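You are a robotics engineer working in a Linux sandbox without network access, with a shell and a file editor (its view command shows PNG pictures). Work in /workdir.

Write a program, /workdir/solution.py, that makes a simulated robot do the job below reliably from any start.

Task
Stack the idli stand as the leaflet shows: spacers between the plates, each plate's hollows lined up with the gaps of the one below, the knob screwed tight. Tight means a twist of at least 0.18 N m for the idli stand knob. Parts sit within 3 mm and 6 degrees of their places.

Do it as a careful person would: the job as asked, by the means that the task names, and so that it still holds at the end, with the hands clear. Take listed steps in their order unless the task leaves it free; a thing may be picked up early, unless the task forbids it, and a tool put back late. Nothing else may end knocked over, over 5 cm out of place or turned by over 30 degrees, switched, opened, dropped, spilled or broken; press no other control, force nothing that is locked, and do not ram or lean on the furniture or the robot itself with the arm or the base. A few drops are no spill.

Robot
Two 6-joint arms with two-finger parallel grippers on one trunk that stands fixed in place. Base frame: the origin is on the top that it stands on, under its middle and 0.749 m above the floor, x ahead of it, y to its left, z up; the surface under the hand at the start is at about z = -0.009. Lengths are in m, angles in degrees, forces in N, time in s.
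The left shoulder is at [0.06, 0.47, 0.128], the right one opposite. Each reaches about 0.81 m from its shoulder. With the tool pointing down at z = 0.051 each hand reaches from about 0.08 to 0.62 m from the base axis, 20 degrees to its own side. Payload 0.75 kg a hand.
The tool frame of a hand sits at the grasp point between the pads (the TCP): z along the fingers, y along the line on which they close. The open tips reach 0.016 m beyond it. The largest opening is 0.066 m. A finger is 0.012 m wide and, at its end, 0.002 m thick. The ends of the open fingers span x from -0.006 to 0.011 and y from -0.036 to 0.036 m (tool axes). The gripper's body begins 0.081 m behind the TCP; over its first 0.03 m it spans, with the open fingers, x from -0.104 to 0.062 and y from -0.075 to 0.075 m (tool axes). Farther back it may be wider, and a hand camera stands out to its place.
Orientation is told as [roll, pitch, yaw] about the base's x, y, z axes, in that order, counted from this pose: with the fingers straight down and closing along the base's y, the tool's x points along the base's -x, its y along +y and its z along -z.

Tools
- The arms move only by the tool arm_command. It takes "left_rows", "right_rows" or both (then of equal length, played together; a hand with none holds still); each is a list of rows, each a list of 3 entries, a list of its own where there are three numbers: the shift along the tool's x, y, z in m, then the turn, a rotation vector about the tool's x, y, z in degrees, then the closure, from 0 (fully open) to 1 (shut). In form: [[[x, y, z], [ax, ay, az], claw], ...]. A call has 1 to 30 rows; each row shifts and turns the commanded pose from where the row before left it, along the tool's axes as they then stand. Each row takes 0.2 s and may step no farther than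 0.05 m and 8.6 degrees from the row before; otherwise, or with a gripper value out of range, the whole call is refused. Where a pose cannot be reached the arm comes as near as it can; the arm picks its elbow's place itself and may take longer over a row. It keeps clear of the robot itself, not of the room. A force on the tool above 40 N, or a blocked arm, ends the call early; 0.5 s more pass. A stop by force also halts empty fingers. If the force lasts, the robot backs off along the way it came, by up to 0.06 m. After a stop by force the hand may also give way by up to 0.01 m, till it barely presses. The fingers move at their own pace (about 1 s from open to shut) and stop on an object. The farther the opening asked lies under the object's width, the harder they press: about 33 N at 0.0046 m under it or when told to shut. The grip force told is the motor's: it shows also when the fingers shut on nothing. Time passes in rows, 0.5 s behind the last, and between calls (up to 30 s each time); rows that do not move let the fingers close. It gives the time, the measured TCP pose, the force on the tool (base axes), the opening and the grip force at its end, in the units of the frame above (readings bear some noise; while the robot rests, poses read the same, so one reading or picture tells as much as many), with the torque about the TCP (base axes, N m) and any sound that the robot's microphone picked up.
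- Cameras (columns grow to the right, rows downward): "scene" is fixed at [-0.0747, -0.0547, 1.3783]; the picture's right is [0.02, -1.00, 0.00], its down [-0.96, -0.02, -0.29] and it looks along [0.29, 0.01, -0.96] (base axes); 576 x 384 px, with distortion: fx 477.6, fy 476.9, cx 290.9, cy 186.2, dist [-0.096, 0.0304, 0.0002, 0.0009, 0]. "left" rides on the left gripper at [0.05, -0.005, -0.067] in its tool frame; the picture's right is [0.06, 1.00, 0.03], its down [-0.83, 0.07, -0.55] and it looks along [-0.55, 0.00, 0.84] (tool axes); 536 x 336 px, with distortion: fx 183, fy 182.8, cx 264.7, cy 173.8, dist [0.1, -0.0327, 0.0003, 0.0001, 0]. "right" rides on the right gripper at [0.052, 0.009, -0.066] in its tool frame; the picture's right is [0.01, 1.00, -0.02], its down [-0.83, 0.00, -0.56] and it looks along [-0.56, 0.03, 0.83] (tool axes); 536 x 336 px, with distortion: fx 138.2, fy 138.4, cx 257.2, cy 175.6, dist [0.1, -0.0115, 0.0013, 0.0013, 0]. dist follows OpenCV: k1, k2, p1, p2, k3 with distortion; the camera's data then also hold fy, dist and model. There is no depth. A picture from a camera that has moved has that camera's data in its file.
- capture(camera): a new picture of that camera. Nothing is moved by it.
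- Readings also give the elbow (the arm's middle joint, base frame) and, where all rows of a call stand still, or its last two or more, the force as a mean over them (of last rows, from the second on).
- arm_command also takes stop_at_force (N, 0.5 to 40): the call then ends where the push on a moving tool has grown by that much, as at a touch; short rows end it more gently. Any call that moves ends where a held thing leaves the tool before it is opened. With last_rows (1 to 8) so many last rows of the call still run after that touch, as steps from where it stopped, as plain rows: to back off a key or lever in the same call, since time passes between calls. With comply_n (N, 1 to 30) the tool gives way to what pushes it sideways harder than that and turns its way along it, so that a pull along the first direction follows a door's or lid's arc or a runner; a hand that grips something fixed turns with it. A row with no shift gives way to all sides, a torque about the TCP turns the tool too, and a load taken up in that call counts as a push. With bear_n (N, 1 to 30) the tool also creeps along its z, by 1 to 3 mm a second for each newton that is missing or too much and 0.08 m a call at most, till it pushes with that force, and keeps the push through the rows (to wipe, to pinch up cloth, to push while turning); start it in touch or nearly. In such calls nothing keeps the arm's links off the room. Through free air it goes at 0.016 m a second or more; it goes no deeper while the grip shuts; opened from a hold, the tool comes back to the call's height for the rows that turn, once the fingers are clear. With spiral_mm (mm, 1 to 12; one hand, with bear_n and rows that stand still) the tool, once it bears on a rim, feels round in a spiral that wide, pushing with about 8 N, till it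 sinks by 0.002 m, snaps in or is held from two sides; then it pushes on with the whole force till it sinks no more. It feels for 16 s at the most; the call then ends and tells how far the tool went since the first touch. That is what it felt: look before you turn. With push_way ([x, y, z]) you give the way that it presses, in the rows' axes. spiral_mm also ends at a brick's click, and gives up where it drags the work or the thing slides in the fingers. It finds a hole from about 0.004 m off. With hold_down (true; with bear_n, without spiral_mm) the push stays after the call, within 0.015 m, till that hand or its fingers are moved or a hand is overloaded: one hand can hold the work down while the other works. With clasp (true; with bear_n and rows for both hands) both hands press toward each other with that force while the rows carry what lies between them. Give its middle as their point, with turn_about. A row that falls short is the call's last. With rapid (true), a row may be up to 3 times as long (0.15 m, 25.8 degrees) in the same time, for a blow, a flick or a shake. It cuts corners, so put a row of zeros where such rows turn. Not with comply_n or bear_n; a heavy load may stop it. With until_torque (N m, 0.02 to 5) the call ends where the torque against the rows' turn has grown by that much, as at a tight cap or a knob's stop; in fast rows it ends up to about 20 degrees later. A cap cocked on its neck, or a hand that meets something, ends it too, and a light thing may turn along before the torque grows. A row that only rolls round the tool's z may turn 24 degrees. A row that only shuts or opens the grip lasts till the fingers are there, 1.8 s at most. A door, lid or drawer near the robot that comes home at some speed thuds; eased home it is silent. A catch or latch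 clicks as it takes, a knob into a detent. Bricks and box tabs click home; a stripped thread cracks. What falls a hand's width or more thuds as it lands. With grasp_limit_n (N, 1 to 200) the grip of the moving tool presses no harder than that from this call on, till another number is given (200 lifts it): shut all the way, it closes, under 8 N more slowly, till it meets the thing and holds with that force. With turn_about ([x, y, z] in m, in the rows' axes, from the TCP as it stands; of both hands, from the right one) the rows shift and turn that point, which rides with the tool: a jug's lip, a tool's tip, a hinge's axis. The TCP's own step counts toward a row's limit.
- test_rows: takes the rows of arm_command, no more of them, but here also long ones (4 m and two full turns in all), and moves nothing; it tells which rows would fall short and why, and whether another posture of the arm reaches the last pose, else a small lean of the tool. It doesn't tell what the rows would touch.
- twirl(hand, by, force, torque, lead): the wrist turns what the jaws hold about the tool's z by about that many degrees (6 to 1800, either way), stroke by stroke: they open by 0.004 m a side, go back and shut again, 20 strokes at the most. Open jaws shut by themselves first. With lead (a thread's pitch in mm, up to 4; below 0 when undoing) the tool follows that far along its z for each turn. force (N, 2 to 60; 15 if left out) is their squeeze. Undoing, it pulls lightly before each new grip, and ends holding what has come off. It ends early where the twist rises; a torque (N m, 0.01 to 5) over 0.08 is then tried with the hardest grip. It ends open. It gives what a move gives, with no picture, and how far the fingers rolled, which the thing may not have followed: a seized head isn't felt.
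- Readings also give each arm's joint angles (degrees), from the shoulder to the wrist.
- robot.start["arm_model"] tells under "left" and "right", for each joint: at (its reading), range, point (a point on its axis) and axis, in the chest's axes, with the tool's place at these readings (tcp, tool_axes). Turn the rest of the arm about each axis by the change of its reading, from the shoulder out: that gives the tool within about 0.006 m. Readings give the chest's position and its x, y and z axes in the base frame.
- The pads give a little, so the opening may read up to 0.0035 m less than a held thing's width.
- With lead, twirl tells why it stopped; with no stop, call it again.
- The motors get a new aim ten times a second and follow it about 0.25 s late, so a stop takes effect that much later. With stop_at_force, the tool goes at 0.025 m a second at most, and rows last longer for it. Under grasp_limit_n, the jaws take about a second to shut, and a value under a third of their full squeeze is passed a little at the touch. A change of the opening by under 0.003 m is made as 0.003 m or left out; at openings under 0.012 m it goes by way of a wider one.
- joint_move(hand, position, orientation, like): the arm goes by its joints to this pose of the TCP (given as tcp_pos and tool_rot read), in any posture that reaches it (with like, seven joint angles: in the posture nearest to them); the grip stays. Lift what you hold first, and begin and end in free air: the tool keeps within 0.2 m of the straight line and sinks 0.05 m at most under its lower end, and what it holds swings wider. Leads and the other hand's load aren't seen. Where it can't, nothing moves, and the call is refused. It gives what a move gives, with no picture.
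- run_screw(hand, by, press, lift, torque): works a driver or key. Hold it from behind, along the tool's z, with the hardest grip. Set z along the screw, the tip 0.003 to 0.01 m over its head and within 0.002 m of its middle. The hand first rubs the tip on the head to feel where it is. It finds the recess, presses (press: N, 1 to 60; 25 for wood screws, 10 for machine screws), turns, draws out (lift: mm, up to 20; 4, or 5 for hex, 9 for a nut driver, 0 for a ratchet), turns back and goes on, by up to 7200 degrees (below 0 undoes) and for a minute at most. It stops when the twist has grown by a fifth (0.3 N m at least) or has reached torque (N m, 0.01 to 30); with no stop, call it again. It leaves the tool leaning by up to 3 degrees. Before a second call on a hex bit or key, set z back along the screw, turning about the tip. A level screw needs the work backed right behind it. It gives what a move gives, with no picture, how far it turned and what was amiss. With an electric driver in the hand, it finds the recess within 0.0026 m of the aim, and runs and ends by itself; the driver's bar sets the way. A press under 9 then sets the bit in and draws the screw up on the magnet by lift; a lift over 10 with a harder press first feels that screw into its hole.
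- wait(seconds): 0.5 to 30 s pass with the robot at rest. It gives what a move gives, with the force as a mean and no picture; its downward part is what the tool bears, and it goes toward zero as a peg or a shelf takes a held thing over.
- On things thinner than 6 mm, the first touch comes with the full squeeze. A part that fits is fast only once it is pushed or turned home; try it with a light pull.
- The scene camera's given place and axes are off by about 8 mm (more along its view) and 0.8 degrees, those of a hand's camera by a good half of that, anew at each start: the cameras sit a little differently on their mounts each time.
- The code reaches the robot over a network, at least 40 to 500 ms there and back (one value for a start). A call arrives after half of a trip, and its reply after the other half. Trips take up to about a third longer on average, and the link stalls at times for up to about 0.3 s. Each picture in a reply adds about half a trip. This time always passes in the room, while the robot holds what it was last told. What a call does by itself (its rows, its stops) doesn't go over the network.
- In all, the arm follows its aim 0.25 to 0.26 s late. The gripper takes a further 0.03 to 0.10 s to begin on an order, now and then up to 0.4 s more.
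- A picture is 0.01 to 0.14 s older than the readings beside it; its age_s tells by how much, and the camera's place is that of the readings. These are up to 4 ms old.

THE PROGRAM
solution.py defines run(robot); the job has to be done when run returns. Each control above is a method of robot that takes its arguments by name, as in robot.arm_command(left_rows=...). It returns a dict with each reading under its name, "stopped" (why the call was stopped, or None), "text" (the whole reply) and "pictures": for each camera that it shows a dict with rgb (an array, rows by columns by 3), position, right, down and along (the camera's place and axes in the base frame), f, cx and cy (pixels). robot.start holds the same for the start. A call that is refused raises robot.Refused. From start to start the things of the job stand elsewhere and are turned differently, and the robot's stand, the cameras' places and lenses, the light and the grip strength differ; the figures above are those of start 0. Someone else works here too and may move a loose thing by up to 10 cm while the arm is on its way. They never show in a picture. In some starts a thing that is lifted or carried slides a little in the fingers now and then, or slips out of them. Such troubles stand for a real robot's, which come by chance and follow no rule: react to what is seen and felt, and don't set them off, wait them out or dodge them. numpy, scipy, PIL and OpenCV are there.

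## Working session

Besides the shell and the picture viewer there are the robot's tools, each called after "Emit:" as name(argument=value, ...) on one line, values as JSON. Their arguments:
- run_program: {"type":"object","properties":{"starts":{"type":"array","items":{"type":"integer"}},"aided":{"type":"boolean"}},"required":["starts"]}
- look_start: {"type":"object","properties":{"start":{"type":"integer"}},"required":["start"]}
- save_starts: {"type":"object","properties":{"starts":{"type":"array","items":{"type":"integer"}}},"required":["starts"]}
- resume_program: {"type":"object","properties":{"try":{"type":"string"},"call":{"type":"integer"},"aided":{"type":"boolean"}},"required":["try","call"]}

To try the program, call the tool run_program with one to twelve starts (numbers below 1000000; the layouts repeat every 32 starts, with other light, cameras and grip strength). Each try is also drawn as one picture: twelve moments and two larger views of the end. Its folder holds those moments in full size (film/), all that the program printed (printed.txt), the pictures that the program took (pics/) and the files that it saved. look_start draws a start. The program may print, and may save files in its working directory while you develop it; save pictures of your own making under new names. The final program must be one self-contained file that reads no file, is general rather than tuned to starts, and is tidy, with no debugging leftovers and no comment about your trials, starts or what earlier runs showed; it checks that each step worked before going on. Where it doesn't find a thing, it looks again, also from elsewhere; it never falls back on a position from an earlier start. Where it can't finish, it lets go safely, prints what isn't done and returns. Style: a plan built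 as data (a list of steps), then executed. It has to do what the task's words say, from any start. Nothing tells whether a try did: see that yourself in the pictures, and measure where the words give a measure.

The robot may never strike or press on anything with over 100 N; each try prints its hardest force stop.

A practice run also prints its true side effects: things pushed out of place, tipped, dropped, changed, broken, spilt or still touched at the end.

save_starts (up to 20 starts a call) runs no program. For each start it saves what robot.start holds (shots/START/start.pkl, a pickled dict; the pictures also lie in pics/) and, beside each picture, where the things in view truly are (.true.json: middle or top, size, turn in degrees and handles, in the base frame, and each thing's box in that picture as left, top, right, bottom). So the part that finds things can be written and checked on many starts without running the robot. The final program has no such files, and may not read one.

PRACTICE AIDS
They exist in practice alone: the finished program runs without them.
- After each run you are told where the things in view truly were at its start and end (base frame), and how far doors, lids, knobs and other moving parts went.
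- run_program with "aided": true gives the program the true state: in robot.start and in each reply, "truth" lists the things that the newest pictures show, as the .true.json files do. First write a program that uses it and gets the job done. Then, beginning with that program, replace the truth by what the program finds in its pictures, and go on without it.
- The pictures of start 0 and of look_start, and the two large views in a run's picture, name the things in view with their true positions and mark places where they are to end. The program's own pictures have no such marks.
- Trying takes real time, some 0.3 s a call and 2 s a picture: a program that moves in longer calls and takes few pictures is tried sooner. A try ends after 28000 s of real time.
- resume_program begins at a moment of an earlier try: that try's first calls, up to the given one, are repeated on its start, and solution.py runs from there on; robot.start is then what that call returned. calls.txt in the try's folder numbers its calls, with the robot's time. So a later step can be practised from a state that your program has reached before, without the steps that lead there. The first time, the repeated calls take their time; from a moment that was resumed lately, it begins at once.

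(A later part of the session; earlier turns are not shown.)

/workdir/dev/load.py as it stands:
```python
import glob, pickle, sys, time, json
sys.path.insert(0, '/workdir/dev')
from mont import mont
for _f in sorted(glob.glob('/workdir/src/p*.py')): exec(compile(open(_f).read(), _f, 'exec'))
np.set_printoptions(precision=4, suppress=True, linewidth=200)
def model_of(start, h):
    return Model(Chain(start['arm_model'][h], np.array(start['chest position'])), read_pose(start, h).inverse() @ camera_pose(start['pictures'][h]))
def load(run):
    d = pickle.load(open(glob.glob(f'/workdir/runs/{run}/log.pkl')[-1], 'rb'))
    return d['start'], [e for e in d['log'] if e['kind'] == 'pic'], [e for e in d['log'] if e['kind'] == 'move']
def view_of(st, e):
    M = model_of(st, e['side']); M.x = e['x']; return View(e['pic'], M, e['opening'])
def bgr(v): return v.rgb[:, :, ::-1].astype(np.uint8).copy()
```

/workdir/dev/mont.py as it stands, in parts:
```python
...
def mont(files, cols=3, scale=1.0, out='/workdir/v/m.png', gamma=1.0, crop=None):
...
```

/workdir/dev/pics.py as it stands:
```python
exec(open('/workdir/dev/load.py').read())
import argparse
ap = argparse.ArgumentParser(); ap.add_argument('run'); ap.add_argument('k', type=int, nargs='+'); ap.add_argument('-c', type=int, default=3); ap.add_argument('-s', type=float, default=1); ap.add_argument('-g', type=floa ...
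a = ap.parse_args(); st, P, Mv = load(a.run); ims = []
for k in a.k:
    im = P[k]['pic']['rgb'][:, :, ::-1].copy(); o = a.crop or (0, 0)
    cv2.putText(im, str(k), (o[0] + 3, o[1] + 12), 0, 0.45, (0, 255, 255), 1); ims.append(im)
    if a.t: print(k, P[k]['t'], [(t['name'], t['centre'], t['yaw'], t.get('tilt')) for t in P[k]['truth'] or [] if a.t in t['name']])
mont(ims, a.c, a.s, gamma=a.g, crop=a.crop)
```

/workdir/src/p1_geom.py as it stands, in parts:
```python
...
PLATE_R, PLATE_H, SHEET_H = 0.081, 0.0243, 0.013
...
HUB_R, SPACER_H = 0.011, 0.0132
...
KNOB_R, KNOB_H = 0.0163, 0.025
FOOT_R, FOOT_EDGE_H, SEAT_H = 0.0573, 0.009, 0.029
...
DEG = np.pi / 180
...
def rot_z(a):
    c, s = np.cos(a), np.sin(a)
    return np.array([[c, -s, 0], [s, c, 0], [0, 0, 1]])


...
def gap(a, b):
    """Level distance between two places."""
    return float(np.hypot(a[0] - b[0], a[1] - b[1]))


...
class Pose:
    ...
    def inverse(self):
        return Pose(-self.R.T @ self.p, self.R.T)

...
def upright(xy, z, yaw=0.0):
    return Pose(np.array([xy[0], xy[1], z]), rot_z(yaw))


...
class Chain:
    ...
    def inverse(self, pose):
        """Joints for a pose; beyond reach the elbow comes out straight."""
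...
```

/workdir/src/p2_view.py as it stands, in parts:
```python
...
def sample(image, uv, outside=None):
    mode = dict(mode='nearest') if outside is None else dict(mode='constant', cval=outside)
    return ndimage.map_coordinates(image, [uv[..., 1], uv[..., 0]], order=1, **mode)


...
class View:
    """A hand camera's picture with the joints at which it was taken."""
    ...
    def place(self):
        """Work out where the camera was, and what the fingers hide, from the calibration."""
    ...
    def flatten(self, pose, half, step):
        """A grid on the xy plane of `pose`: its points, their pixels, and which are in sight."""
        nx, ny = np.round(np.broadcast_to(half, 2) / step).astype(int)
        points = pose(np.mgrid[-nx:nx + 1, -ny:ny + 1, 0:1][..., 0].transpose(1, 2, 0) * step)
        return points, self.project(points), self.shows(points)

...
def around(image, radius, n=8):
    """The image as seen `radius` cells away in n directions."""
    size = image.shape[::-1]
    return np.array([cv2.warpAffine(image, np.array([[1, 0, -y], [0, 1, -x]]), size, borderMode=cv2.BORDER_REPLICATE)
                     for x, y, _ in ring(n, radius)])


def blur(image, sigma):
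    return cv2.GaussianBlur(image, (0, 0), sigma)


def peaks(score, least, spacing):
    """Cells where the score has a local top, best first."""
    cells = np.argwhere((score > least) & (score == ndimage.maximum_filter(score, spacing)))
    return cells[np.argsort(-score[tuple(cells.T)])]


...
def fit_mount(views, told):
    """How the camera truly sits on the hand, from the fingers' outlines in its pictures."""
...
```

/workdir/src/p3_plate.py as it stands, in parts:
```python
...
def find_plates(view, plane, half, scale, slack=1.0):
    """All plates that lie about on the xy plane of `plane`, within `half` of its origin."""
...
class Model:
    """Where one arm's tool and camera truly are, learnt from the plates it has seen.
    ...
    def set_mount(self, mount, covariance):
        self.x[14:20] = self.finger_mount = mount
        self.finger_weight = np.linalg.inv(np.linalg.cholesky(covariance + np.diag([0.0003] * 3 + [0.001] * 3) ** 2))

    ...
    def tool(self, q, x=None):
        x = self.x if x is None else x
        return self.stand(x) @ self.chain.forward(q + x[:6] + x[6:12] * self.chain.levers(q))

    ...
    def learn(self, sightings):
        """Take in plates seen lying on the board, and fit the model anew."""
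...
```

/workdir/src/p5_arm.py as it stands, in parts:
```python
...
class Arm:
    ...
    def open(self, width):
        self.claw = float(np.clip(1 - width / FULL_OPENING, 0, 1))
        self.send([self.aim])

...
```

Emit:
run_program(starts=[32,33,34,35,36,37,38,39,40,41,42,43], aided=true)

```text
start 32: the program ran to its end; ended at 94 s after 66 calls; force stops 0; side effects: none; picture: runs/015_start32/film.png
truly, at the start (base frame, m): idli plate middle [0.288, 0.269, 0.014], turned -51.0 degrees; steel spacer middle [0.259, 0.106, 0.009], turned -147.0 degrees; idli plate middle [0.43, -0.204, 0.014], turned -41.0 degrees; steel spacer middle [0.247, 0.063, 0.009], turned -134.0 degrees; idli plate middle [0.42, 0.107, 0.014], turned 9.0 degrees; steel spacer middle [0.282, -0.145, 0.009], turned 102.0 degrees; idli plate middle [0.305, -0.336, 0.014], turned 67.0 degrees; idli stand knob middle [0.286, -0.208, 0.015], turned -128.0 degrees; idli stand foot middle [0.321, -0.04, 0.092], turned -88.0 degrees; blue work board middle [0.359, -0.038, 0.0], turned -88.0 degrees; idli stand leaflet middle [0.634, -0.027, 0.124], turned -88.0 degrees; steel liner middle [0.653, -0.371, 0.024], turned -88.0 degrees
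truly, at the end (base frame, m): idli plate middle [0.288, 0.269, 0.014], turned -51.0 degrees; steel spacer middle [0.259, 0.106, 0.009], turned -147.0 degrees; idli plate middle [0.43, -0.204, 0.014], turned -41.0 degrees; steel spacer middle [0.247, 0.063, 0.009], turned -134.0 degrees; idli plate middle [0.42, 0.107, 0.014], turned 9.0 degrees; steel spacer middle [0.282, -0.145, 0.009], turned 102.0 degrees; idli plate middle [0.305, -0.336, 0.014], turned 67.0 degrees; idli stand knob middle [0.286, -0.208, 0.015], turned -128.0 degrees; green checked napkin middle [0.276, -0.646, 0.009], its own corners [[0.386, -0.666, -0.009], [0.362, -0.567, -0.009], [0.185, -0.641, -0.009], [0.298, -0.761, -0.006]], 29% lying open
left [43]
left [50, 52, 28]
right [40]
right [51, 52, 28]

start 33: the program ran to its end; ended at 101 s after 66 calls; force stops 0; side effects: none; picture: runs/015_start33/film.png
truly, at the start (base frame, m): idli plate middle [0.336, 0.245, 0.021], turned 178.0 degrees; steel spacer middle [0.291, 0.127, 0.015], turned -176.0 degrees; idli plate middle [0.422, -0.203, 0.021], turned -165.0 degrees; steel spacer middle [0.275, 0.051, 0.015], turned -143.0 degrees; idli plate middle [0.444, 0.08, 0.021], turned 179.0 degrees; steel spacer middle [0.235, -0.162, 0.015], turned 42.0 degrees; idli plate middle [0.273, -0.36, 0.021], turned -98.0 degrees; idli stand knob middle [0.229, -0.234, 0.021], turned 117.0 degrees; idli stand foot middle [0.328, -0.054, 0.098], turned -95.0 degrees; blue work board middle [0.366, -0.057, 0.006], turned -95.0 degrees; idli stand leaflet middle [0.64, -0.081, 0.128], turned -95.0 degrees
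truly, at the end (base frame, m): idli plate middle [0.336, 0.245, 0.021], turned 178.0 degrees; steel spacer middle [0.291, 0.127, 0.015], turned -176.0 degrees; idli plate middle [0.422, -0.203, 0.021], turned -165.0 degrees; steel spacer middle [0.275, 0.051, 0.015], turned -143.0 degrees; idli plate middle [0.444, 0.08, 0.021], turned 179.0 degrees; steel spacer middle [0.235, -0.162, 0.015], turned 42.0 degrees; idli plate middle [0.273, -0.36, 0.021], turned -98.0 degrees; idli stand knob middle [0.229, -0.234, 0.021], turned 117.0 degrees; green checked napkin middle [0.206, -0.65, 0.015], its own corners [[0.312, -0.684, -0.003], [0.301, -0.583, -0.003], [0.116, -0.633, -0.003], [0.213, -0.766, 0.0]], 29% lying open; steel liner middle [0.615, -0.425, 0.028], turned -95.0 degrees; red chapati box middle [0.563, -0.682, 0.026], turned -95.0 degrees
left [46]
left [48, 55, 28]
right [39]
right [50, 49, 30]

start 34: the program ran to its end; ended at 113 s after 66 calls; force stops 0; side effects: none; picture: runs/015_start34/film.png
truly, at the start (base frame, m): idli plate middle [0.239, 0.282, 0.019], turned 42.0 degrees; steel spacer middle [0.204, 0.156, 0.014], turned 19.0 degrees; idli plate middle [0.414, -0.161, 0.019], turned -43.0 degrees; steel spacer middle [0.216, 0.092, 0.014], turned 136.0 degrees; idli plate middle [0.381, 0.156, 0.019], turned -65.0 degrees; steel spacer middle [0.236, -0.118, 0.014], turned 116.0 degrees; idli plate middle [0.305, -0.321, 0.019], turned -75.0 degrees; idli stand knob middle [0.251, -0.171, 0.02], turned -146.0 degrees; idli stand foot middle [0.285, -0.016, 0.098], turned -85.0 degrees; blue work board middle [0.324, -0.012, 0.005], turned -85.0 degrees; idli stand leaflet middle [0.597, 0.014, 0.121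], turned -85.0 degrees; steel liner middle [0.636, -0.329, 0.028], turned -85.0 degrees
truly, at the end (base frame, m): idli plate middle [0.239, 0.282, 0.019], turned 42.0 degrees; steel spacer middle [0.204, 0.156, 0.014], turned 19.0 degrees; idli plate middle [0.414, -0.161, 0.019], turned -43.0 degrees; steel spacer middle [0.216, 0.092, 0.014], turned 136.0 degrees; idli plate middle [0.381, 0.156, 0.019], turned -65.0 degrees; steel spacer middle [0.236, -0.118, 0.014], turned 116.0 degrees; idli plate middle [0.305, -0.321, 0.019], turned -75.0 degrees; idli stand knob middle [0.251, -0.171, 0.02], turned -146.0 degrees; green checked napkin middle [0.274, -0.624, 0.014], its own corners [[0.385, -0.638, -0.004], [0.355, -0.541, -0.004], [0.182, -0.623, -0.004], [0.302, -0.737, -0.001]], 29% lying open; red chapati box middle [0.631, -0.591, 0.026], turned -85.0 degrees; steel liner middle [0.636, -0.329, 0.028], turned -85.0 degrees
left [40]
left [51, 51, 29]
right [40]
right [51, 52, 28]

start 35: the program ran to its end; ended at 109 s after 66 calls; force stops 0; side effects: none; picture: runs/015_start35/film.png
truly, at the start (base frame, m): idli plate middle [0.277, 0.268, 0.023], turned -14.0 degrees; steel spacer middle [0.253, 0.139, 0.018], turned 130.0 degrees; idli plate middle [0.448, -0.163, 0.023], turned 147.0 degrees; steel spacer middle [0.235, 0.048, 0.018], turned -125.0 degrees; idli plate middle [0.401, 0.132, 0.023], turned 76.0 degrees; steel spacer middle [0.242, -0.146, 0.018], turned 44.0 degrees; idli plate middle [0.305, -0.322, 0.023], turned -59.0 degrees; idli stand knob middle [0.276, -0.207, 0.024], turned 79.0 degrees; idli stand foot middle [0.323, -0.023, 0.1], turned -84.0 degrees; blue work board middle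 [0.361, -0.02, 0.009], turned -84.0 degrees; idli stand leaflet middle [0.634, 0.007, 0.132], turned -84.0 degrees
truly, at the end (base frame, m): idli plate middle [0.277, 0.268, 0.023], turned -14.0 degrees; steel spacer middle [0.253, 0.139, 0.018], turned 130.0 degrees; idli plate middle [0.448, -0.163, 0.023], turned 147.0 degrees; steel spacer middle [0.235, 0.048, 0.018], turned -125.0 degrees; idli plate middle [0.401, 0.132, 0.023], turned 76.0 degrees; steel spacer middle [0.242, -0.146, 0.018], turned 44.0 degrees; idli plate middle [0.305, -0.322, 0.023], turned -59.0 degrees; idli stand knob middle [0.276, -0.207, 0.024], turned 79.0 degrees; green checked napkin middle [0.311, -0.631, 0.018], its own corners [[0.422, -0.646, 0.0], [0.392, -0.548, 0.0], [0.22, -0.631, 0.0], [0.339, -0.744, 0.003]], 29% lying open
left [41]
left [51, 52, 28]
right [44]
right [50, 52, 28]

start 36: the program ran to its end; ended at 92 s after 66 calls; force stops 0; side effects: none; picture: runs/015_start36/film.png
truly, at the start (base frame, m): idli plate middle [0.228, 0.264, 0.016], turned 131.0 degrees; steel spacer middle [0.19, 0.135, 0.011], turned 143.0 degrees; idli plate middle [0.367, -0.171, 0.016], turned -156.0 degrees; steel spacer middle [0.193, 0.061, 0.011], turned 130.0 degrees; idli plate middle [0.351, 0.146, 0.016], turned 109.0 degrees; steel spacer middle [0.202, -0.136, 0.011], turned -170.0 degrees; idli plate middle [0.252, -0.313, 0.016], turned -9.0 degrees; idli stand knob middle [0.21, -0.211, 0.017], turned 47.0 degrees; idli stand foot middle [0.262, -0.032, 0.091], turned -86.0 degrees; blue work board middle [0.299, -0.029, 0.002], turned -86.0 degrees; idli stand leaflet middle [0.573, -0.01, 0.129], turned -86.0 degrees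; steel liner middle [0.602, -0.354, 0.026], turned -86.0 degrees
truly, at the end (base frame, m): idli plate middle [0.228, 0.264, 0.016], turned 131.0 degrees; steel spacer middle [0.19, 0.135, 0.011], turned 143.0 degrees; idli plate middle [0.367, -0.171, 0.016], turned -156.0 degrees; steel spacer middle [0.193, 0.061, 0.011], turned 130.0 degrees; idli plate middle [0.351, 0.146, 0.016], turned 109.0 degrees; steel spacer middle [0.202, -0.136, 0.011], turned -170.0 degrees; idli plate middle [0.252, -0.313, 0.016], turned -9.0 degrees; idli stand knob middle [0.21, -0.211, 0.017], turned 47.0 degrees; green checked napkin middle [0.233, -0.64, 0.011], its own corners [[0.344, -0.657, -0.006], [0.316, -0.559, -0.006], [0.141, -0.637, -0.006], [0.258, -0.754, -0.004]], 29% lying open; red chapati box middle [0.591, -0.615, 0.024], turned -86.0 degrees; steel liner middle [0.602, -0.354, 0.026], turned -86.0 degrees
left [39]
left [51, 51, 29]
right [38]
right [50, 49, 31]

start 37: the program ran to its end; ended at 107 s after 66 calls; force stops 0; side effects: none; picture: runs/015_start37/film.png
truly, at the start (base frame, m): idli plate middle [0.249, 0.216, 0.015], turned -43.0 degrees; steel spacer middle [0.193, 0.088, 0.01], turned 47.0 degrees; idli plate middle [0.414, -0.231, 0.015], turned 41.0 degrees; steel spacer middle [0.221, 0.021, 0.01], turned -81.0 degrees; idli plate middle [0.379, 0.066, 0.015], turned -173.0 degrees; steel spacer middle [0.249, -0.194, 0.01], turned 150.0 degrees; idli plate middle [0.286, -0.363, 0.015], turned 31.0 degrees; idli stand knob middle [0.233, -0.259, 0.015], turned 25.0 degrees; idli stand foot middle [0.288, -0.092, 0.091], turned -87.0 degrees; blue work board middle [0.325, -0.09, 0.001], turned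 -87.0 degrees; idli stand leaflet middle [0.599, -0.073, 0.123], turned -87.0 degrees; steel liner middle [0.626, -0.417, 0.026], turned -87.0 degrees
truly, at the end (base frame, m): idli plate middle [0.249, 0.216, 0.015], turned -43.0 degrees; steel spacer middle [0.193, 0.088, 0.01], turned 47.0 degrees; idli plate middle [0.414, -0.231, 0.015], turned 41.0 degrees; steel spacer middle [0.221, 0.021, 0.01], turned -81.0 degrees; idli plate middle [0.379, 0.066, 0.015], turned -173.0 degrees; steel spacer middle [0.249, -0.194, 0.01], turned 150.0 degrees; idli plate middle [0.286, -0.363, 0.015], turned 31.0 degrees; idli stand knob middle [0.233, -0.259, 0.015], turned 25.0 degrees; green checked napkin middle [0.254, -0.7, 0.01], its own corners [[0.364, -0.718, -0.008], [0.338, -0.62, -0.008], [0.162, -0.696, -0.008], [0.278, -0.814, -0.005]], 29% lying open; steel liner middle [0.626, -0.417, 0.026], turned -87.0 degrees
left [43]
left [50, 53, 28]
right [38]
right [50, 51, 31]

start 38: the program ran to its end; ended at 107 s after 66 calls; force stops 0; side effects: none; picture: runs/015_start38/film.png
truly, at the start (base frame, m): idli plate middle [0.309, 0.181, 0.019], turned -91.0 degrees; steel spacer middle [0.265, 0.03, 0.014], turned 178.0 degrees; idli plate middle [0.412, -0.273, 0.019], turned 121.0 degrees; steel spacer middle [0.246, -0.01, 0.014], turned -179.0 degrees; idli plate middle [0.411, 0.025, 0.019], turned -121.0 degrees; steel spacer middle [0.23, -0.232, 0.014], turned 103.0 degrees; idli plate middle [0.263, -0.403, 0.019], turned -8.0 degrees; idli stand knob middle [0.227, -0.291, 0.02], turned 160.0 degrees; idli stand foot middle [0.309, -0.117, 0.094], turned -93.0 degrees; blue work board middle [0.346, -0.119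, 0.006], turned -93.0 degrees; steel liner middle [0.609, -0.476, 0.027], turned -93.0 degrees; idli stand leaflet middle [0.619, -0.131, 0.121], turned -93.0 degrees; red chapati box middle [0.568, -0.734, 0.025], turned -93.0 degrees; green checked napkin middle [0.209, -0.717, 0.015], its own corners [[0.317, -0.747, -0.003], [0.302, -0.646, -0.003], [0.119, -0.704, -0.003], [0.221, -0.833, 0.0]], 29% lying open
truly, at the end (base frame, m): idli plate middle [0.309, 0.181, 0.019], turned -91.0 degrees; steel spacer middle [0.265, 0.03, 0.014], turned 178.0 degrees; idli plate middle [0.412, -0.273, 0.019], turned 121.0 degrees; steel spacer middle [0.246, -0.01, 0.014], turned -179.0 degrees; idli plate middle [0.411, 0.025, 0.019], turned -121.0 degrees; steel spacer middle [0.23, -0.232, 0.014], turned 103.0 degrees; idli plate middle [0.263, -0.403, 0.019], turned -8.0 degrees; idli stand knob middle [0.227, -0.291, 0.02], turned 160.0 degrees; green checked napkin middle [0.209, -0.717, 0.015], its own corners [[0.317, -0.747, -0.003], [0.302, -0.646, -0.003], [0.119, -0.704, -0.003], [0.221, -0.833, 0.0]], 29% lying open; steel liner middle [0.609, -0.476, 0.027], turned -93.0 degrees; idli stand foot middle [0.309, -0.117, 0.094], turned -93.0 degrees; blue work board middle [0.346, -0.119, 0.006], turned -93.0 degrees
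left [47]
left [47, 56, 29]
right [37]
right [49, 44, 26]

start 39: the program ran to its end; ended at 93 s after 66 calls; force stops 0; side effects: none; picture: runs/015_start39/film.png
truly, at the start (base frame, m): idli plate middle [0.337, 0.263, 0.023], turned 25.0 degrees; steel spacer middle [0.276, 0.133, 0.018], turned -120.0 degrees; idli plate middle [0.405, -0.216, 0.023], turned -65.0 degrees; steel spacer middle [0.27, 0.063, 0.018], turned 121.0 degrees; idli plate middle [0.45, 0.073, 0.023], turned -43.0 degrees; steel spacer middle [0.234, -0.177, 0.018], turned -58.0 degrees; idli plate middle [0.269, -0.385, 0.023], turned 108.0 degrees; idli stand knob middle [0.239, -0.248, 0.024], turned -162.0 degrees; idli stand foot middle [0.32, -0.061, 0.104], turned -95.0 degrees; blue work board middle [0.36, -0.064, 0.008], turned -95.0 degrees; idli stand leaflet middle [0.634, -0.089, 0.135], turned -95.0 degrees; steel liner middle [0.607, -0.433, 0.034], turned -95.0 degrees
truly, at the end (base frame, m): idli plate middle [0.337, 0.263, 0.023], turned 25.0 degrees; steel spacer middle [0.276, 0.133, 0.018], turned -120.0 degrees; idli plate middle [0.405, -0.216, 0.023], turned -65.0 degrees; steel spacer middle [0.27, 0.063, 0.018], turned 121.0 degrees; idli plate middle [0.45, 0.073, 0.023], turned -43.0 degrees; steel spacer middle [0.234, -0.177, 0.018], turned -58.0 degrees; idli plate middle [0.269, -0.385, 0.023], turned 108.0 degrees; idli stand knob middle [0.239, -0.248, 0.024], turned -162.0 degrees; green checked napkin middle [0.197, -0.656, 0.017], its own corners [[0.303, -0.691, 0.0], [0.292, -0.59, 0.0], [0.107, -0.639, 0.0], [0.203, -0.773, 0.002]], 29% lying open; steel liner middle [0.607, -0.433, 0.034], turned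 -95.0 degrees; red chapati box middle [0.554, -0.69, 0.032], turned -95.0 degrees
left [47]
left [49, 54, 28]
right [38]
right [50, 47, 29]

start 40: the program ran to its end; ended at 107 s after 66 calls; force stops 0; side effects: none; picture: runs/015_start40/film.png
truly, at the start (base frame, m): idli plate middle [0.266, 0.134, 0.017], turned 47.0 degrees; steel spacer middle [0.227, 0.013, 0.012], turned 0.0 degrees; idli plate middle [0.391, -0.333, 0.017], turned -101.0 degrees; steel spacer middle [0.214, -0.047, 0.012], turned 88.0 degrees; idli plate middle [0.382, -0.029, 0.017], turned 77.0 degrees; steel spacer middle [0.221, -0.283, 0.012], turned 171.0 degrees; idli plate middle [0.254, -0.481, 0.017], turned -44.0 degrees; idli stand knob middle [0.224, -0.326, 0.018], turned 67.0 degrees; idli stand foot middle [0.28, -0.171, 0.095], turned -89.0 degrees; blue work board middle [0.319, -0.17, 0.003], turned -89.0 degrees; steel liner middle [0.602, -0.512, 0.027], turned -89.0 degrees; idli stand leaflet middle [0.593, -0.167, 0.122], turned -89.0 degrees
truly, at the end (base frame, m): idli plate middle [0.266, 0.134, 0.017], turned 47.0 degrees; steel spacer middle [0.227, 0.013, 0.012], turned 0.0 degrees; idli plate middle [0.391, -0.333, 0.017], turned -101.0 degrees; steel spacer middle [0.214, -0.047, 0.012], turned 88.0 degrees; idli plate middle [0.382, -0.029, 0.017], turned 77.0 degrees; steel spacer middle [0.221, -0.283, 0.012], turned 171.0 degrees; idli plate middle [0.254, -0.481, 0.017], turned -44.0 degrees; idli stand knob middle [0.224, -0.326, 0.018], turned 67.0 degrees; idli stand foot middle [0.28, -0.171, 0.095], turned -89.0 degrees; steel liner middle [0.602, -0.512, 0.027], turned -89.0 degrees; green checked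 napkin middle [0.217, -0.776, 0.012], its own corners [[0.326, -0.799, -0.006], [0.305, -0.7, -0.006], [0.126, -0.767, -0.006], [0.235, -0.891, -0.003]], 29% lying open; blue work board middle [0.319, -0.17, 0.003], turned -89.0 degrees
left [39]
left [47, 55, 29]
right [37]
right [49, 41, 25]

start 41: the program ran to its end; ended at 94 s after 66 calls; force stops 0; side effects: none; picture: runs/015_start41/film.png
truly, at the start (base frame, m): idli plate middle [0.297, 0.212, 0.016], turned 47.0 degrees; steel spacer middle [0.248, 0.069, 0.011], turned 38.0 degrees; idli plate middle [0.416, -0.247, 0.016], turned 15.0 degrees; steel spacer middle [0.238, 0.013, 0.011], turned -21.0 degrees; idli plate middle [0.42, 0.066, 0.016], turned -2.0 degrees; steel spacer middle [0.233, -0.217, 0.011], turned 81.0 degrees; idli plate middle [0.259, -0.405, 0.016], turned 139.0 degrees; idli stand knob middle [0.247, -0.264, 0.017], turned -161.0 degrees; idli stand foot middle [0.304, -0.093, 0.096], turned -92.0 degrees; blue work board middle [0.344, -0.095, 0.001], turned -92.0 degrees; idli stand leaflet middle [0.619, -0.104, 0.127], turned -92.0 degrees; steel liner middle [0.611, -0.449, 0.026], turned -92.0 degrees
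truly, at the end (base frame, m): idli plate middle [0.297, 0.212, 0.016], turned 47.0 degrees; steel spacer middle [0.248, 0.069, 0.011], turned 38.0 degrees; idli plate middle [0.416, -0.247, 0.016], turned 15.0 degrees; steel spacer middle [0.238, 0.013, 0.011], turned -21.0 degrees; idli plate middle [0.42, 0.066, 0.016], turned -2.0 degrees; steel spacer middle [0.233, -0.217, 0.011], turned 81.0 degrees; idli plate middle [0.259, -0.405, 0.016], turned 139.0 degrees; idli stand knob middle [0.247, -0.264, 0.017], turned -161.0 degrees; green checked napkin middle [0.214, -0.695, 0.01], its own corners [[0.322, -0.723, -0.008], [0.306, -0.623, -0.008], [0.123, -0.682, -0.008], [0.227, -0.811, -0.005]], 29% lying open; steel liner middle [0.611, -0.449, 0.026], turned -92.0 degrees; red chapati box middle [0.572, -0.708, 0.024], turned -92.0 degrees
left [45]
left [49, 54, 28]
right [38]
right [49, 44, 27]

start 42: the program ran to its end; ended at 90 s after 66 calls; force stops 0; side effects: none; picture: runs/015_start42/film.png
truly, at the start (base frame, m): idli plate middle [0.265, 0.195, 0.023], turned -61.0 degrees; steel spacer middle [0.215, 0.065, 0.018], turned 180.0 degrees; idli plate middle [0.426, -0.255, 0.023], turned 155.0 degrees; steel spacer middle [0.219, -0.022, 0.018], turned 2.0 degrees; idli plate middle [0.38, 0.054, 0.023], turned 6.0 degrees; steel spacer middle [0.218, -0.228, 0.018], turned 10.0 degrees; idli plate middle [0.269, -0.402, 0.023], turned 155.0 degrees; idli stand knob middle [0.225, -0.301, 0.024], turned 112.0 degrees; idli stand foot middle [0.294, -0.109, 0.101], turned -87.0 degrees; blue work board middle [0.332, -0.107, 0.009], turned -87.0 degrees; idli stand leaflet middle [0.607, -0.09, 0.135],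 turned -87.0 degrees
truly, at the end (base frame, m): idli plate middle [0.265, 0.195, 0.023], turned -61.0 degrees; steel spacer middle [0.215, 0.065, 0.018], turned 180.0 degrees; idli plate middle [0.426, -0.255, 0.023], turned 155.0 degrees; steel spacer middle [0.219, -0.022, 0.018], turned 2.0 degrees; idli plate middle [0.38, 0.054, 0.023], turned 6.0 degrees; steel spacer middle [0.218, -0.228, 0.018], turned 10.0 degrees; idli plate middle [0.269, -0.402, 0.023], turned 155.0 degrees; idli stand knob middle [0.225, -0.301, 0.024], turned 112.0 degrees; green checked napkin middle [0.26, -0.716, 0.017], its own corners [[0.37, -0.734, 0.0], [0.344, -0.636, 0.0], [0.168, -0.712, 0.0], [0.284, -0.83, 0.003]], 29% lying open; steel liner middle [0.632, -0.434, 0.03], turned -87.0 degrees; idli stand foot middle [0.294, -0.109, 0.101], turned -87.0 degrees
left [45]
left [49, 54, 27]
right [38]
right [49, 45, 27]

start 43: the program ran to its end; ended at 103 s after 66 calls; force stops 0; side effects: none; picture: runs/015_start43/film.png
truly, at the start (base frame, m): idli plate middle [0.237, 0.15, 0.02], turned -172.0 degrees; steel spacer middle [0.218, 0.022, 0.015], turned -60.0 degrees; idli plate middle [0.409, -0.314, 0.02], turned 39.0 degrees; steel spacer middle [0.203, -0.069, 0.015], turned 0.0 degrees; idli plate middle [0.378, 0.018, 0.02], turned 143.0 degrees; steel spacer middle [0.238, -0.276, 0.015], turned 178.0 degrees; idli plate middle [0.319, -0.464, 0.02], turned 151.0 degrees; idli stand knob middle [0.234, -0.316, 0.02], turned -10.0 degrees; idli stand foot middle [0.287, -0.159, 0.098], turned -83.0 degrees; blue work board middle [0.325, -0.154, 0.005], turned -83.0 degrees; steel liner middle [0.645, -0.463, 0.032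], turned -83.0 degrees; idli stand leaflet middle [0.599, -0.121, 0.132], turned -83.0 degrees
truly, at the end (base frame, m): idli plate middle [0.237, 0.15, 0.02], turned -172.0 degrees; steel spacer middle [0.218, 0.022, 0.015], turned -60.0 degrees; idli plate middle [0.409, -0.314, 0.02], turned 39.0 degrees; steel spacer middle [0.203, -0.069, 0.015], turned 0.0 degrees; idli plate middle [0.378, 0.018, 0.02], turned 143.0 degrees; steel spacer middle [0.238, -0.276, 0.015], turned 178.0 degrees; idli plate middle [0.319, -0.464, 0.02], turned 151.0 degrees; idli stand knob middle [0.234, -0.316, 0.02], turned -10.0 degrees; idli stand foot middle [0.287, -0.159, 0.098], turned -83.0 degrees; green checked napkin middle [0.289, -0.767, 0.014], its own corners [[0.401, -0.778, -0.003], [0.369, -0.682, -0.003], [0.198, -0.768, -0.003], [0.32, -0.879, -0.001]], 29% lying open; blue work board middle [0.325, -0.154, 0.005], turned -83.0 degrees; steel liner middle [0.645, -0.463, 0.032], turned -83.0 degrees
left [44]
left [48, 56, 28]
right [37]
right [50, 50, 31]
```

```bash
cd /workdir
python dev/pics.py 015_start34 0 1 2 3 4 5 6 7 8 9 10 11 12 13 14 15 17 18 19 20 21 22 23 24 25 -c 5 -s 0.6
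```

```text
(no output)
```

View /workdir/v/m.png

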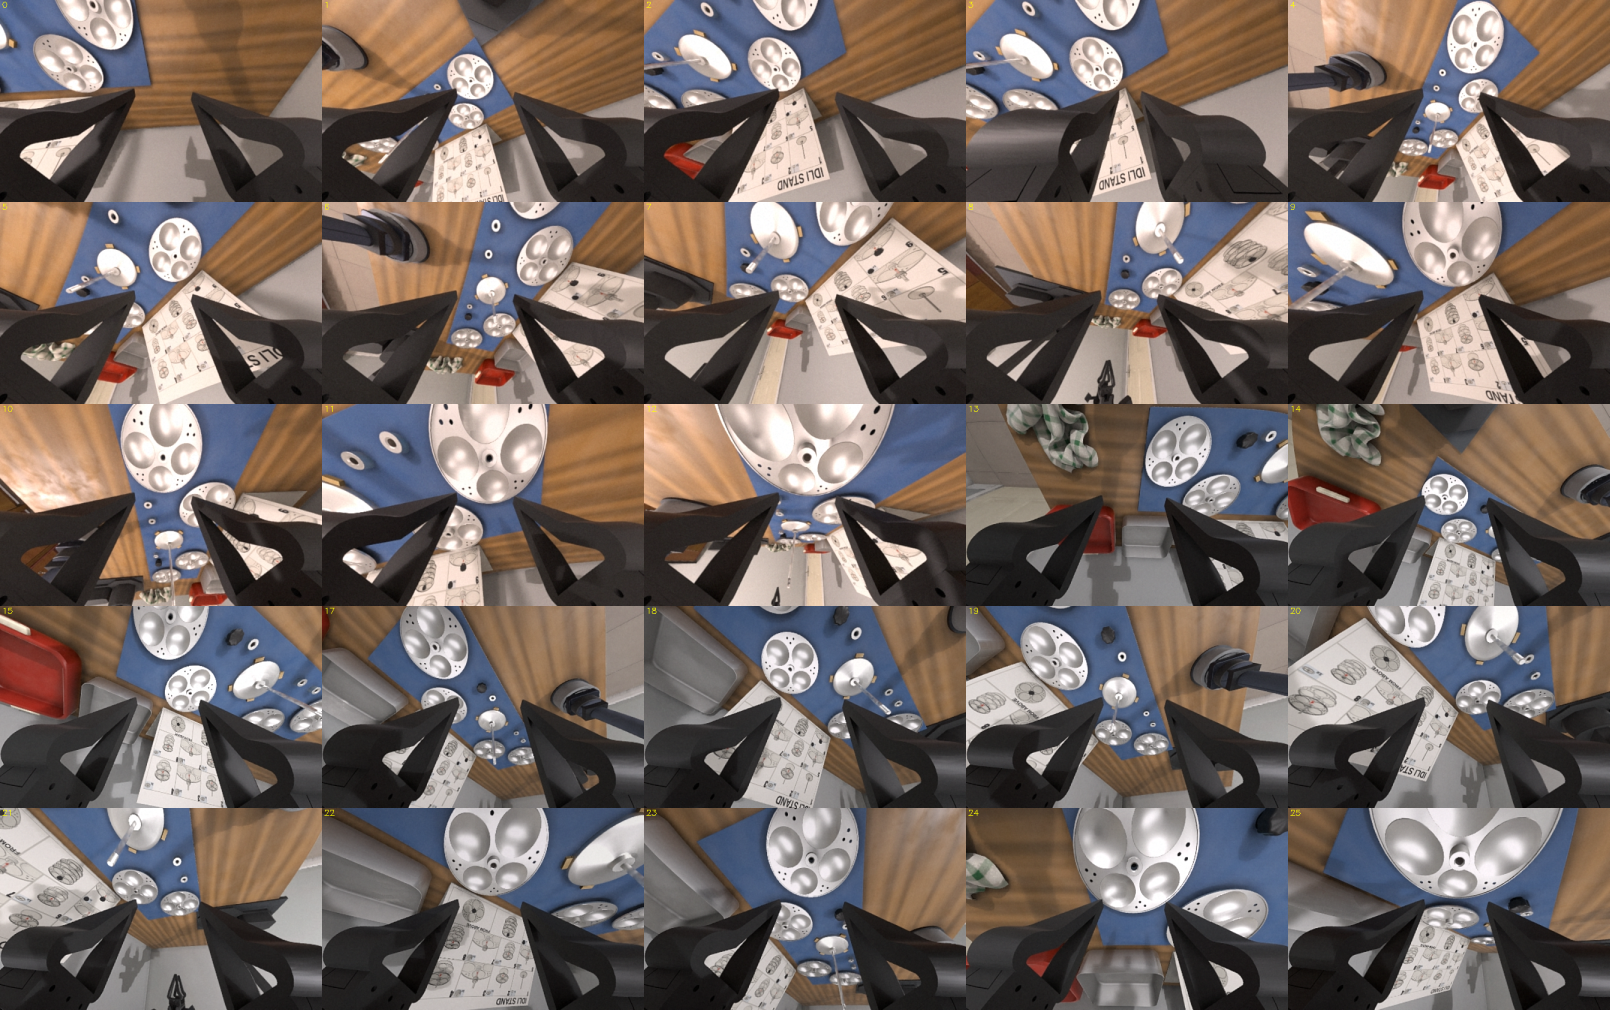

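```bash
cd /workdir && cat > /tmp/t3.py <<'E'
exec(open('/workdir/dev/load.py').read())
out={}
for n in range(int(sys.argv[1]),44,2):
    st,P,Mv=load(f'015_start{n}')
    for h in ('left','right'):
        t0=time.time()
        E=[e for e in P if e['side']==h]; M=model_of(st,h)
        V=[View(e['pic'],M,e['opening']) for e in E]
        M.set_mount(*fit_mount(V[1:5], M.told_mount)); cnt=[]
        for k,v in enumerate(V):
            if k==3: continue
            v.place()
            S=find_plates(v,upright(v.tool.p,SHEET_H*M.scale),0.25,M.scale,4 if sum(cnt)<3 else 2); cnt.append(len(S))
            if S: M.learn(S)
        T=st['truth']; pl=[t for t in T if t['name']=='idli plate']
        print(n,h[0],int(V[0].focal[0]),cnt,'tracks',[len(t['seen']) for t in M.tracks],'rms %.2f'%M.rms,'scale %.3f %.3f'%(M.scale,pl[0]['size'][0]/.162),'floor %.1f'%(1000*(M.x[20]-pl[0]['foot_top_z'][0])),'t %.1f'%(time.time()-t0))
        out[n,h]=M.x
pickle.dump(out,open(f'/tmp/cal{sys.argv[1]}.pkl','wb'))
E
export OMP_NUM_THREADS=1; (python /tmp/t3.py 32 > /tmp/a.txt &  python /tmp/t3.py 33 > /tmp/b.txt; wait); sort /tmp/a.txt /tmp/b.txt
```

```text
32 l 166 [1, 1, 2, 2, 1, 1, 1, 1, 1, 2, 1, 2] tracks [6, 1, 8, 1] rms 0.59 scale 1.004 1.000 floor 0.8 t 5.0
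32 r 126 [1, 0, 2, 2, 1, 0, 0, 1, 1, 1, 2, 1] tracks [6, 5, 1] rms 0.39 scale 1.007 1.000 floor 0.3 t 3.3
33 l 149 [1, 0, 1, 1, 2, 2, 1, 0, 1, 2, 1, 1] tracks [8, 5] rms 0.64 scale 1.012 1.006 floor -0.6 t 3.8
33 r 181 [1, 2, 1, 2, 2, 2, 1, 2, 1, 2, 1, 1] tracks [6, 7, 4, 1] rms 0.51 scale 1.010 1.006 floor 0.3 t 5.0
34 l 139 [1, 2, 2, 2, 1, 1, 2, 2, 1, 2, 2, 1] tracks [7, 9, 2, 1] rms 0.50 scale 1.016 1.012 floor 1.5 t 5.6
34 r 166 [1, 2, 2, 2, 1, 2, 1, 2, 1, 2, 1, 2] tracks [7, 8, 3, 1] rms 0.54 scale 1.014 1.012 floor 0.6 t 5.1
35 l 166 [1, 2, 2, 2, 1, 1, 2, 1, 1, 2, 2, 1] tracks [7, 9, 2] rms 0.48 scale 0.995 0.988 floor 0.7 t 4.8
35 r 123 [1, 2, 2, 2, 1, 2, 2, 2, 2, 2, 1, 2] tracks [7, 9, 3, 1, 1] rms 0.51 scale 0.994 0.988 floor 1.7 t 5.9
36 l 146 [0, 2, 1, 2, 1, 2, 2, 1, 1, 2, 2, 2] tracks [5, 10, 3] rms 0.48 scale 0.973 0.963 floor 1.4 t 4.4
36 r 187 [1, 2, 1, 2, 1, 2, 1, 2, 1, 2, 1, 2] tracks [6, 8, 3, 1] rms 0.56 scale 0.971 0.963 floor 1.3 t 5.1
37 l 153 [0, 1, 2, 2, 1, 1, 1, 1, 1, 2, 2, 2] tracks [6, 9, 1] rms 0.49 scale 0.981 0.975 floor 1.5 t 4.1
37 r 144 [1, 1, 1, 1, 2, 1, 2, 2, 1, 2, 2, 1] tracks [6, 6, 3, 2] rms 0.46 scale 0.984 0.975 floor -0.4 t 4.7
38 l 199 [0, 1, 1, 2, 2, 1, 1, 1, 1, 2, 1, 2] tracks [8, 7] rms 0.59 scale 0.960 0.957 floor 1.6 t 3.9
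38 r 158 [2, 2, 1, 2, 2, 2, 1, 2, 1, 2, 1, 1] tracks [8, 6, 4, 1] rms 0.48 scale 0.962 0.957 floor -0.4 t 5.2
39 l 177 [1, 1, 2, 2, 1, 0, 1, 1, 1, 2, 1, 2] tracks [7, 7, 1] rms 0.62 scale 1.037 1.031 floor 1.2 t 3.9
39 r 190 [1, 2, 1, 2, 2, 1, 1, 2, 1, 2, 1, 2] tracks [6, 8, 3, 1] rms 0.63 scale 1.039 1.031 floor 1.2 t 5.0
40 l 177 [0, 0, 1, 1, 2, 2, 1, 1, 1, 2, 2, 0] tracks [6, 7] rms 0.49 scale 1.003 0.994 floor -0.1 t 3.0
40 r 132 [2, 2, 1, 1, 1, 1, 2, 2, 1, 1, 1, 1] tracks [5, 5, 4, 2] rms 0.53 scale 1.004 0.994 floor 0.8 t 4.9
41 l 171 [1, 1, 1, 2, 2, 2, 1, 1, 1, 2, 2, 2] tracks [8, 1, 8, 1] rms 0.73 scale 1.031 1.025 floor 0.4 t 5.4
41 r 148 [1, 2, 1, 1, 2, 1, 2, 2, 2, 2, 1, 2] tracks [5, 7, 4, 2, 1] rms 0.62 scale 1.029 1.025 floor 2.0 t 5.5
42 l 181 [1, 1, 2, 2, 2, 2, 1, 1, 1, 2, 2, 1] tracks [9, 9] rms 0.80 scale 1.009 1.000 floor 1.9 t 6.3
42 r 190 [2, 1, 1, 1, 2, 1, 2, 2, 1, 2, 1, 1] tracks [5, 7, 3, 2] rms 0.81 scale 1.015 1.000 floor 1.9 t 5.9
43 l 124 [0, 0, 1, 1, 2, 2, 1, 1, 1, 1, 2, 1] tracks [7, 6] rms 0.60 scale 1.011 1.006 floor 1.1 t 3.5
43 r 189 [2, 2, 1, 2, 1, 2, 2, 2, 1, 2, 1, 1] tracks [5, 6, 5, 3] rms 0.58 scale 1.009 1.006 floor -0.6 t 5.4
```

```bash
cd /workdir && cat > /tmp/t4.py <<'E'
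exec(open('/workdir/dev/load.py').read())
CELL = 0.002
def flat_views(views, channel, height, margin=0.0):
    """Each view's channel laid on one level grid under the views, with how much each cell counts."""
    eyes = np.array([view.pose.p[:2] for view in views])
    plane = upright((eyes.min(0) + eyes.max(0)) / 2, height)
    for view in views:
        points, uv, seen = view.flatten(plane, np.ptp(eyes, axis=0) / 2 + 0.36, CELL)
        seen = ndimage.distance_transform_edt(seen) * CELL > margin
        nearness = (0.3 / np.linalg.norm(points - view.pose.p, axis=2)) ** 4
        yield points, blur(sample(channel(view), uv), 0.6), seen * nearness
def find_discs(views, channel, radius, height, least):
    total = weights = 0
    for points, light, weight in flat_views(views, channel, height, radius):
        contrast = around(light, (radius - 0.0035) / CELL, 12) - around(light, (radius + 0.005) / CELL, 12)
        total = total + weight * np.sort(np.clip(contrast, 0, 1), 0)[1:8].mean(0)
        weights = weights + weight
    score = blur(total / (weights + 0.1), 0.8)
    return [(points[i, j], score[i, j]) for i, j in peaks(score, least, int(2 * radius / CELL))]
def find_board(views):
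    grids, lights, weights = map(np.array, zip(*flat_views(views, lambda view: view.blue, 0.0, 0.006)))
    slopes = (np.array(np.gradient(lights, axis=(1, 2))) * weights).sum(1) / (weights.sum(0) + 0.3)
    strong = np.linalg.norm(slopes, axis=0) > 0.02
    def profile(yaw):
        ahead = rot_z(yaw)[:, 0]
        return ndimage.gaussian_filter1d(np.histogram(grids[0][strong] @ ahead, 2000, (-1, 1), weights=ahead[:2] @ slopes[:, strong])[0], 1.5)
    yaw = max(np.arange(-45, 45, 0.2) * DEG, key=lambda yaw: np.ptp(profile(yaw)))
    global MOS; MOS=(lights*weights).sum(0)/(weights.sum(0)+1e-6)
    return yaw, profile(yaw).argmax() / 1000 - 1, profile(yaw).argmin() / 1000 - 1
cal=pickle.load(open(f'/tmp/cal{sys.argv[1]}.pkl','rb'))
for (n,h),x in cal.items():
    st,P,Mv=load(f'015_start{n}'); t0=time.time()
    E=[e for e in P if e['side']==h]; M=model_of(st,h); M.x=x; s=M.scale
    V=[View(e['pic'],M,e['opening']) for k,e in enumerate(E[:9]) if k!=3]
    steel=lambda v: np.log(v.steel+15); dark=lambda v: -np.log(v.bright+15)
    F=find_discs(V,steel,FOOT_R*s,FOOT_EDGE_H*s,0.1); yaw,near,far=find_board(V)
    W=upright(F[0][0],0,yaw).inverse()
    T=st['truth']; ft=[t for t in T if 'foot' in t['name']][0]; WT=upright(ft['centre'],0,(ft['yaw']+90)*DEG).inverse()
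    def rep(found,name):
        tt=[WT(t['centre']) for t in T if name in t['name']]; o=[]
        for p,sc in found[:5]:
            p=W(p); d=min(gap(p,t) for t in tt)
            o.append('%.2f:%s'%(sc,'%d'%(d*1000) if d<.015 else 'X(%d,%d)'%tuple(p[:2]*1000)))
        return ' '.join(o)
    print(n,h[0],'foot',[round(f[1].item(),2) for f in F[:2]],'yaw %.1f'%(yaw/DEG-ft['yaw']-90),'x',((np.array([near,far])+W.p[0])*1000).round(),'| sp',rep(find_discs(V,steel,HUB_R*s,SPACER_H*s,0.15),'spacer'),'| kn',rep(find_discs(V,dark,KNOB_R*s,0.7*KNOB_H*s,0.15),'knob'),'t %.1f'%(time.time()-t0))
E
export OMP_NUM_THREADS=1; (python /tmp/t4.py 32 > /tmp/a.txt &  python /tmp/t4.py 33 > /tmp/b.txt; wait); sort /tmp/a.txt /tmp/b.txt
```

```text
32 l foot [0.47, 0.11] yaw 2.4 x [-108.  183.] | sp 0.77:0 0.74:0 0.63:2 0.26:X(38,265) 0.22:X(32,155) | kn 0.41:2 t 3.3
32 r foot [0.41, 0.16] yaw 0.8 x [-107.  185.] | sp 0.66:0 0.66:2 0.57:2 0.29:X(4,-526) 0.27:X(-49,-560) | kn 0.38:2 0.17:X(-46,-662) 0.17:X(-42,-532) t 3.2
33 l foot [0.46, 0.15] yaw 0.8 x [-108.  184.] | sp 0.82:0 0.82:0 0.63:1 0.25:X(9,229) 0.25:X(32,162) | kn 0.34:3 0.16:X(-325,36) 0.16:X(179,93) 0.15:X(262,145) 0.15:X(180,189) t 3.3
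33 r foot [0.46, 0.15] yaw 0.4 x [-106.  185.] | sp 0.81:2 0.77:2 0.73:2 0.54:X(182,-591) 0.47:X(182,-653) | kn 0.36:1 0.16:X(187,-87) 0.15:X(193,-162) t 3.2
34 l foot [0.53, 0.11] yaw 0.4 x [-107.  186.] | sp 0.73:1 0.71:2 0.52:0 0.21:X(39,159) 0.21:X(44,256) | kn 0.36:3 t 3.1
34 r foot [0.53, 0.15] yaw 1.4 x [-109.  184.] | sp 0.82:1 0.71:0 0.67:0 0.36:X(172,-596) 0.36:X(-80,-570) | kn 0.40:1 0.21:X(-53,-634) 0.21:X(-46,-664) 0.17:X(-26,-610) 0.16:X(-93,-544) t 3.0
35 l foot [0.36, 0.14] yaw 0.2 x [-106.  180.] | sp 0.73:1 0.64:2 0.51:1 0.27:X(-41,338) 0.26:X(-66,274) | kn 0.30:6 0.21:X(-61,-196) 0.18:X(-306,67) 0.15:X(19,382) t 3.2
35 r foot [0.36, 0.21] yaw -0.4 x [-107.  180.] | sp 0.73:1 0.68:2 0.67:3 0.45:X(163,-602) 0.35:X(0,-526) | kn 0.37:0 0.23:X(-147,-538) 0.22:X(-103,-560) 0.21:X(263,167) 0.18:X(-53,-667) t 3.2
36 l foot [0.57, 0.13] yaw 1.2 x [-104.  177.] | sp 0.65:1 0.63:1 0.44:0 0.23:X(45,254) 0.22:X(173,166) | kn 0.24:4 0.17:X(256,153) 0.15:X(-253,63) t 3.0
36 r foot [0.55, 0.21] yaw -1.0 x [-103.  178.] | sp 0.66:2 0.64:1 0.61:1 0.37:X(4,-526) 0.30:X(191,-662) | kn 0.27:1 0.19:X(219,-466) 0.18:X(-297,123) t 2.9
37 l foot [0.44, 0.13] yaw 0.2 x [-104.  179.] | sp 0.66:2 0.61:1 0.48:1 0.22:X(43,274) 0.21:X(-82,277) | kn 0.30:7 0.17:X(-60,-182) t 3.0
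37 r foot [0.39, 0.17] yaw 0.8 x [-103.  181.] | sp 0.56:1 0.52:3 0.50:3 0.34:X(3,-525) 0.32:X(-49,-561) | kn 0.33:1 0.23:X(-28,-613) 0.22:X(-39,-534) 0.19:X(-46,-662) 0.16:X(-66,-578) t 3.0
38 l foot [0.47, 0.12] yaw -0.4 x [-103.  174.] | sp 0.75:1 0.63:2 0.46:0 0.24:X(46,199) 0.23:X(-80,317) | kn 0.33:9 0.17:X(-350,39) 0.16:X(-313,119) t 2.8
38 r foot [0.56, 0.15] yaw -0.2 x [-102.  176.] | sp 0.79:1 0.78:1 0.76:2 0.40:X(-50,-559) 0.39:X(181,-596) | kn 0.39:1 0.35:X(-40,-535) 0.18:X(-33,-612) 0.18:X(-43,-659) t 3.0
39 l foot [0.4] yaw -0.4 x [-111.  188.] | sp 0.57:1 0.55:0 0.43:1 0.25:X(-286,13) 0.19:X(207,206) | kn 0.33:8 0.18:X(-315,42) 0.16:X(262,151) 0.15:X(-352,-31) t 2.8
39 r foot [0.5, 0.11] yaw -0.2 x [-110.  189.] | sp 0.67:0 0.64:1 0.64:0 0.42:X(170,-589) 0.36:X(5,-525) | kn 0.32:2 0.18:X(-319,67) 0.16:X(-367,83) t 3.0
40 l foot [0.25, 0.14] yaw 0.4 x [-106.  183.] | sp 0.42:1 0.41:2 0.24:1 0.23:X(-300,147) 0.23:X(101,213) | kn 0.31:X(-61,-136) 0.18:X(-321,111) 0.18:X(-271,184) t 2.8
40 r foot [0.29, 0.14] yaw -1.6 x [-108.  183.] | sp 0.48:0 0.45:2 0.39:1 0.29:X(11,-521) 0.29:X(32,-601) | kn 0.38:1 0.20:X(-326,228) 0.17:X(-22,-340) 0.16:X(-274,209) t 3.1
41 l foot [0.36, 0.12] yaw 0.6 x [-109.  187.] | sp 0.51:0 0.48:1 0.33:0 0.22:X(86,236) 0.21:X(51,273) | kn 0.37:5 0.19:X(-356,19) 0.18:X(260,146) 0.17:X(-357,55) t 2.9
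41 r foot [0.38] yaw 0.0 x [-111.  187.] | sp 0.55:0 0.54:0 0.51:1 0.47:X(169,-666) 0.41:X(168,-592) | kn 0.42:1 0.20:X(-25,-345) 0.19:X(266,165) 0.19:X(-79,-302) 0.16:X(16,-291) t 3.1
42 l foot [0.32, 0.16] yaw 0.8 x [-108.  183.] | sp 0.62:3 0.57:2 0.32:2 0.26:X(40,253) 0.24:X(-62,320) | kn 0.20:11 0.17:X(68,251) 0.16:X(-277,138) t 3.0
42 r foot [0.26, 0.18] yaw 0.2 x [-109.  184.] | sp 0.59:3 0.58:0 0.52:1 0.34:X(0,-524) 0.31:X(-115,-279) | kn 0.20:2 0.18:X(-325,190) 0.16:X(13,211) 0.16:X(-97,-208) 0.16:X(-102,-370) t 2.9
43 l foot [0.24, 0.13] yaw 1.2 x [-107.  185.] | sp 0.68:0 0.66:0 0.45:0 0.30:X(-52,278) 0.28:X(-53,347) | kn 0.36:8 0.15:X(-257,204) t 3.2
43 r foot [0.15, 0.15] yaw 1.2 x [162. 454.] | sp 0.72:X(207,-300) 0.68:X(222,-1) 0.67:X(197,-91) 0.33:X(273,-710) 0.27:X(35,25) | kn 0.30:X(197,-339) 0.20:X(-26,66) 0.19:X(231,-722) 0.18:X(13,40) 0.16:X(10,-9) t 2.9
```

```bash
cd /workdir && cat > /tmp/t5.py <<'E'
exec(open('/workdir/dev/load.py').read())
ims=[]
for n,ks in ((43,(15,17,18)),(40,(6,7,8)),(42,(15,17,19))):
    st,P,Mv=load(f'015_start{n}')
    ims+=[P[k]['pic']['rgb'][:220,:,::-1].copy() for k in ks]
mont(ims,3,1)
E
python /tmp/t5.py
```

```text
(no output)
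```

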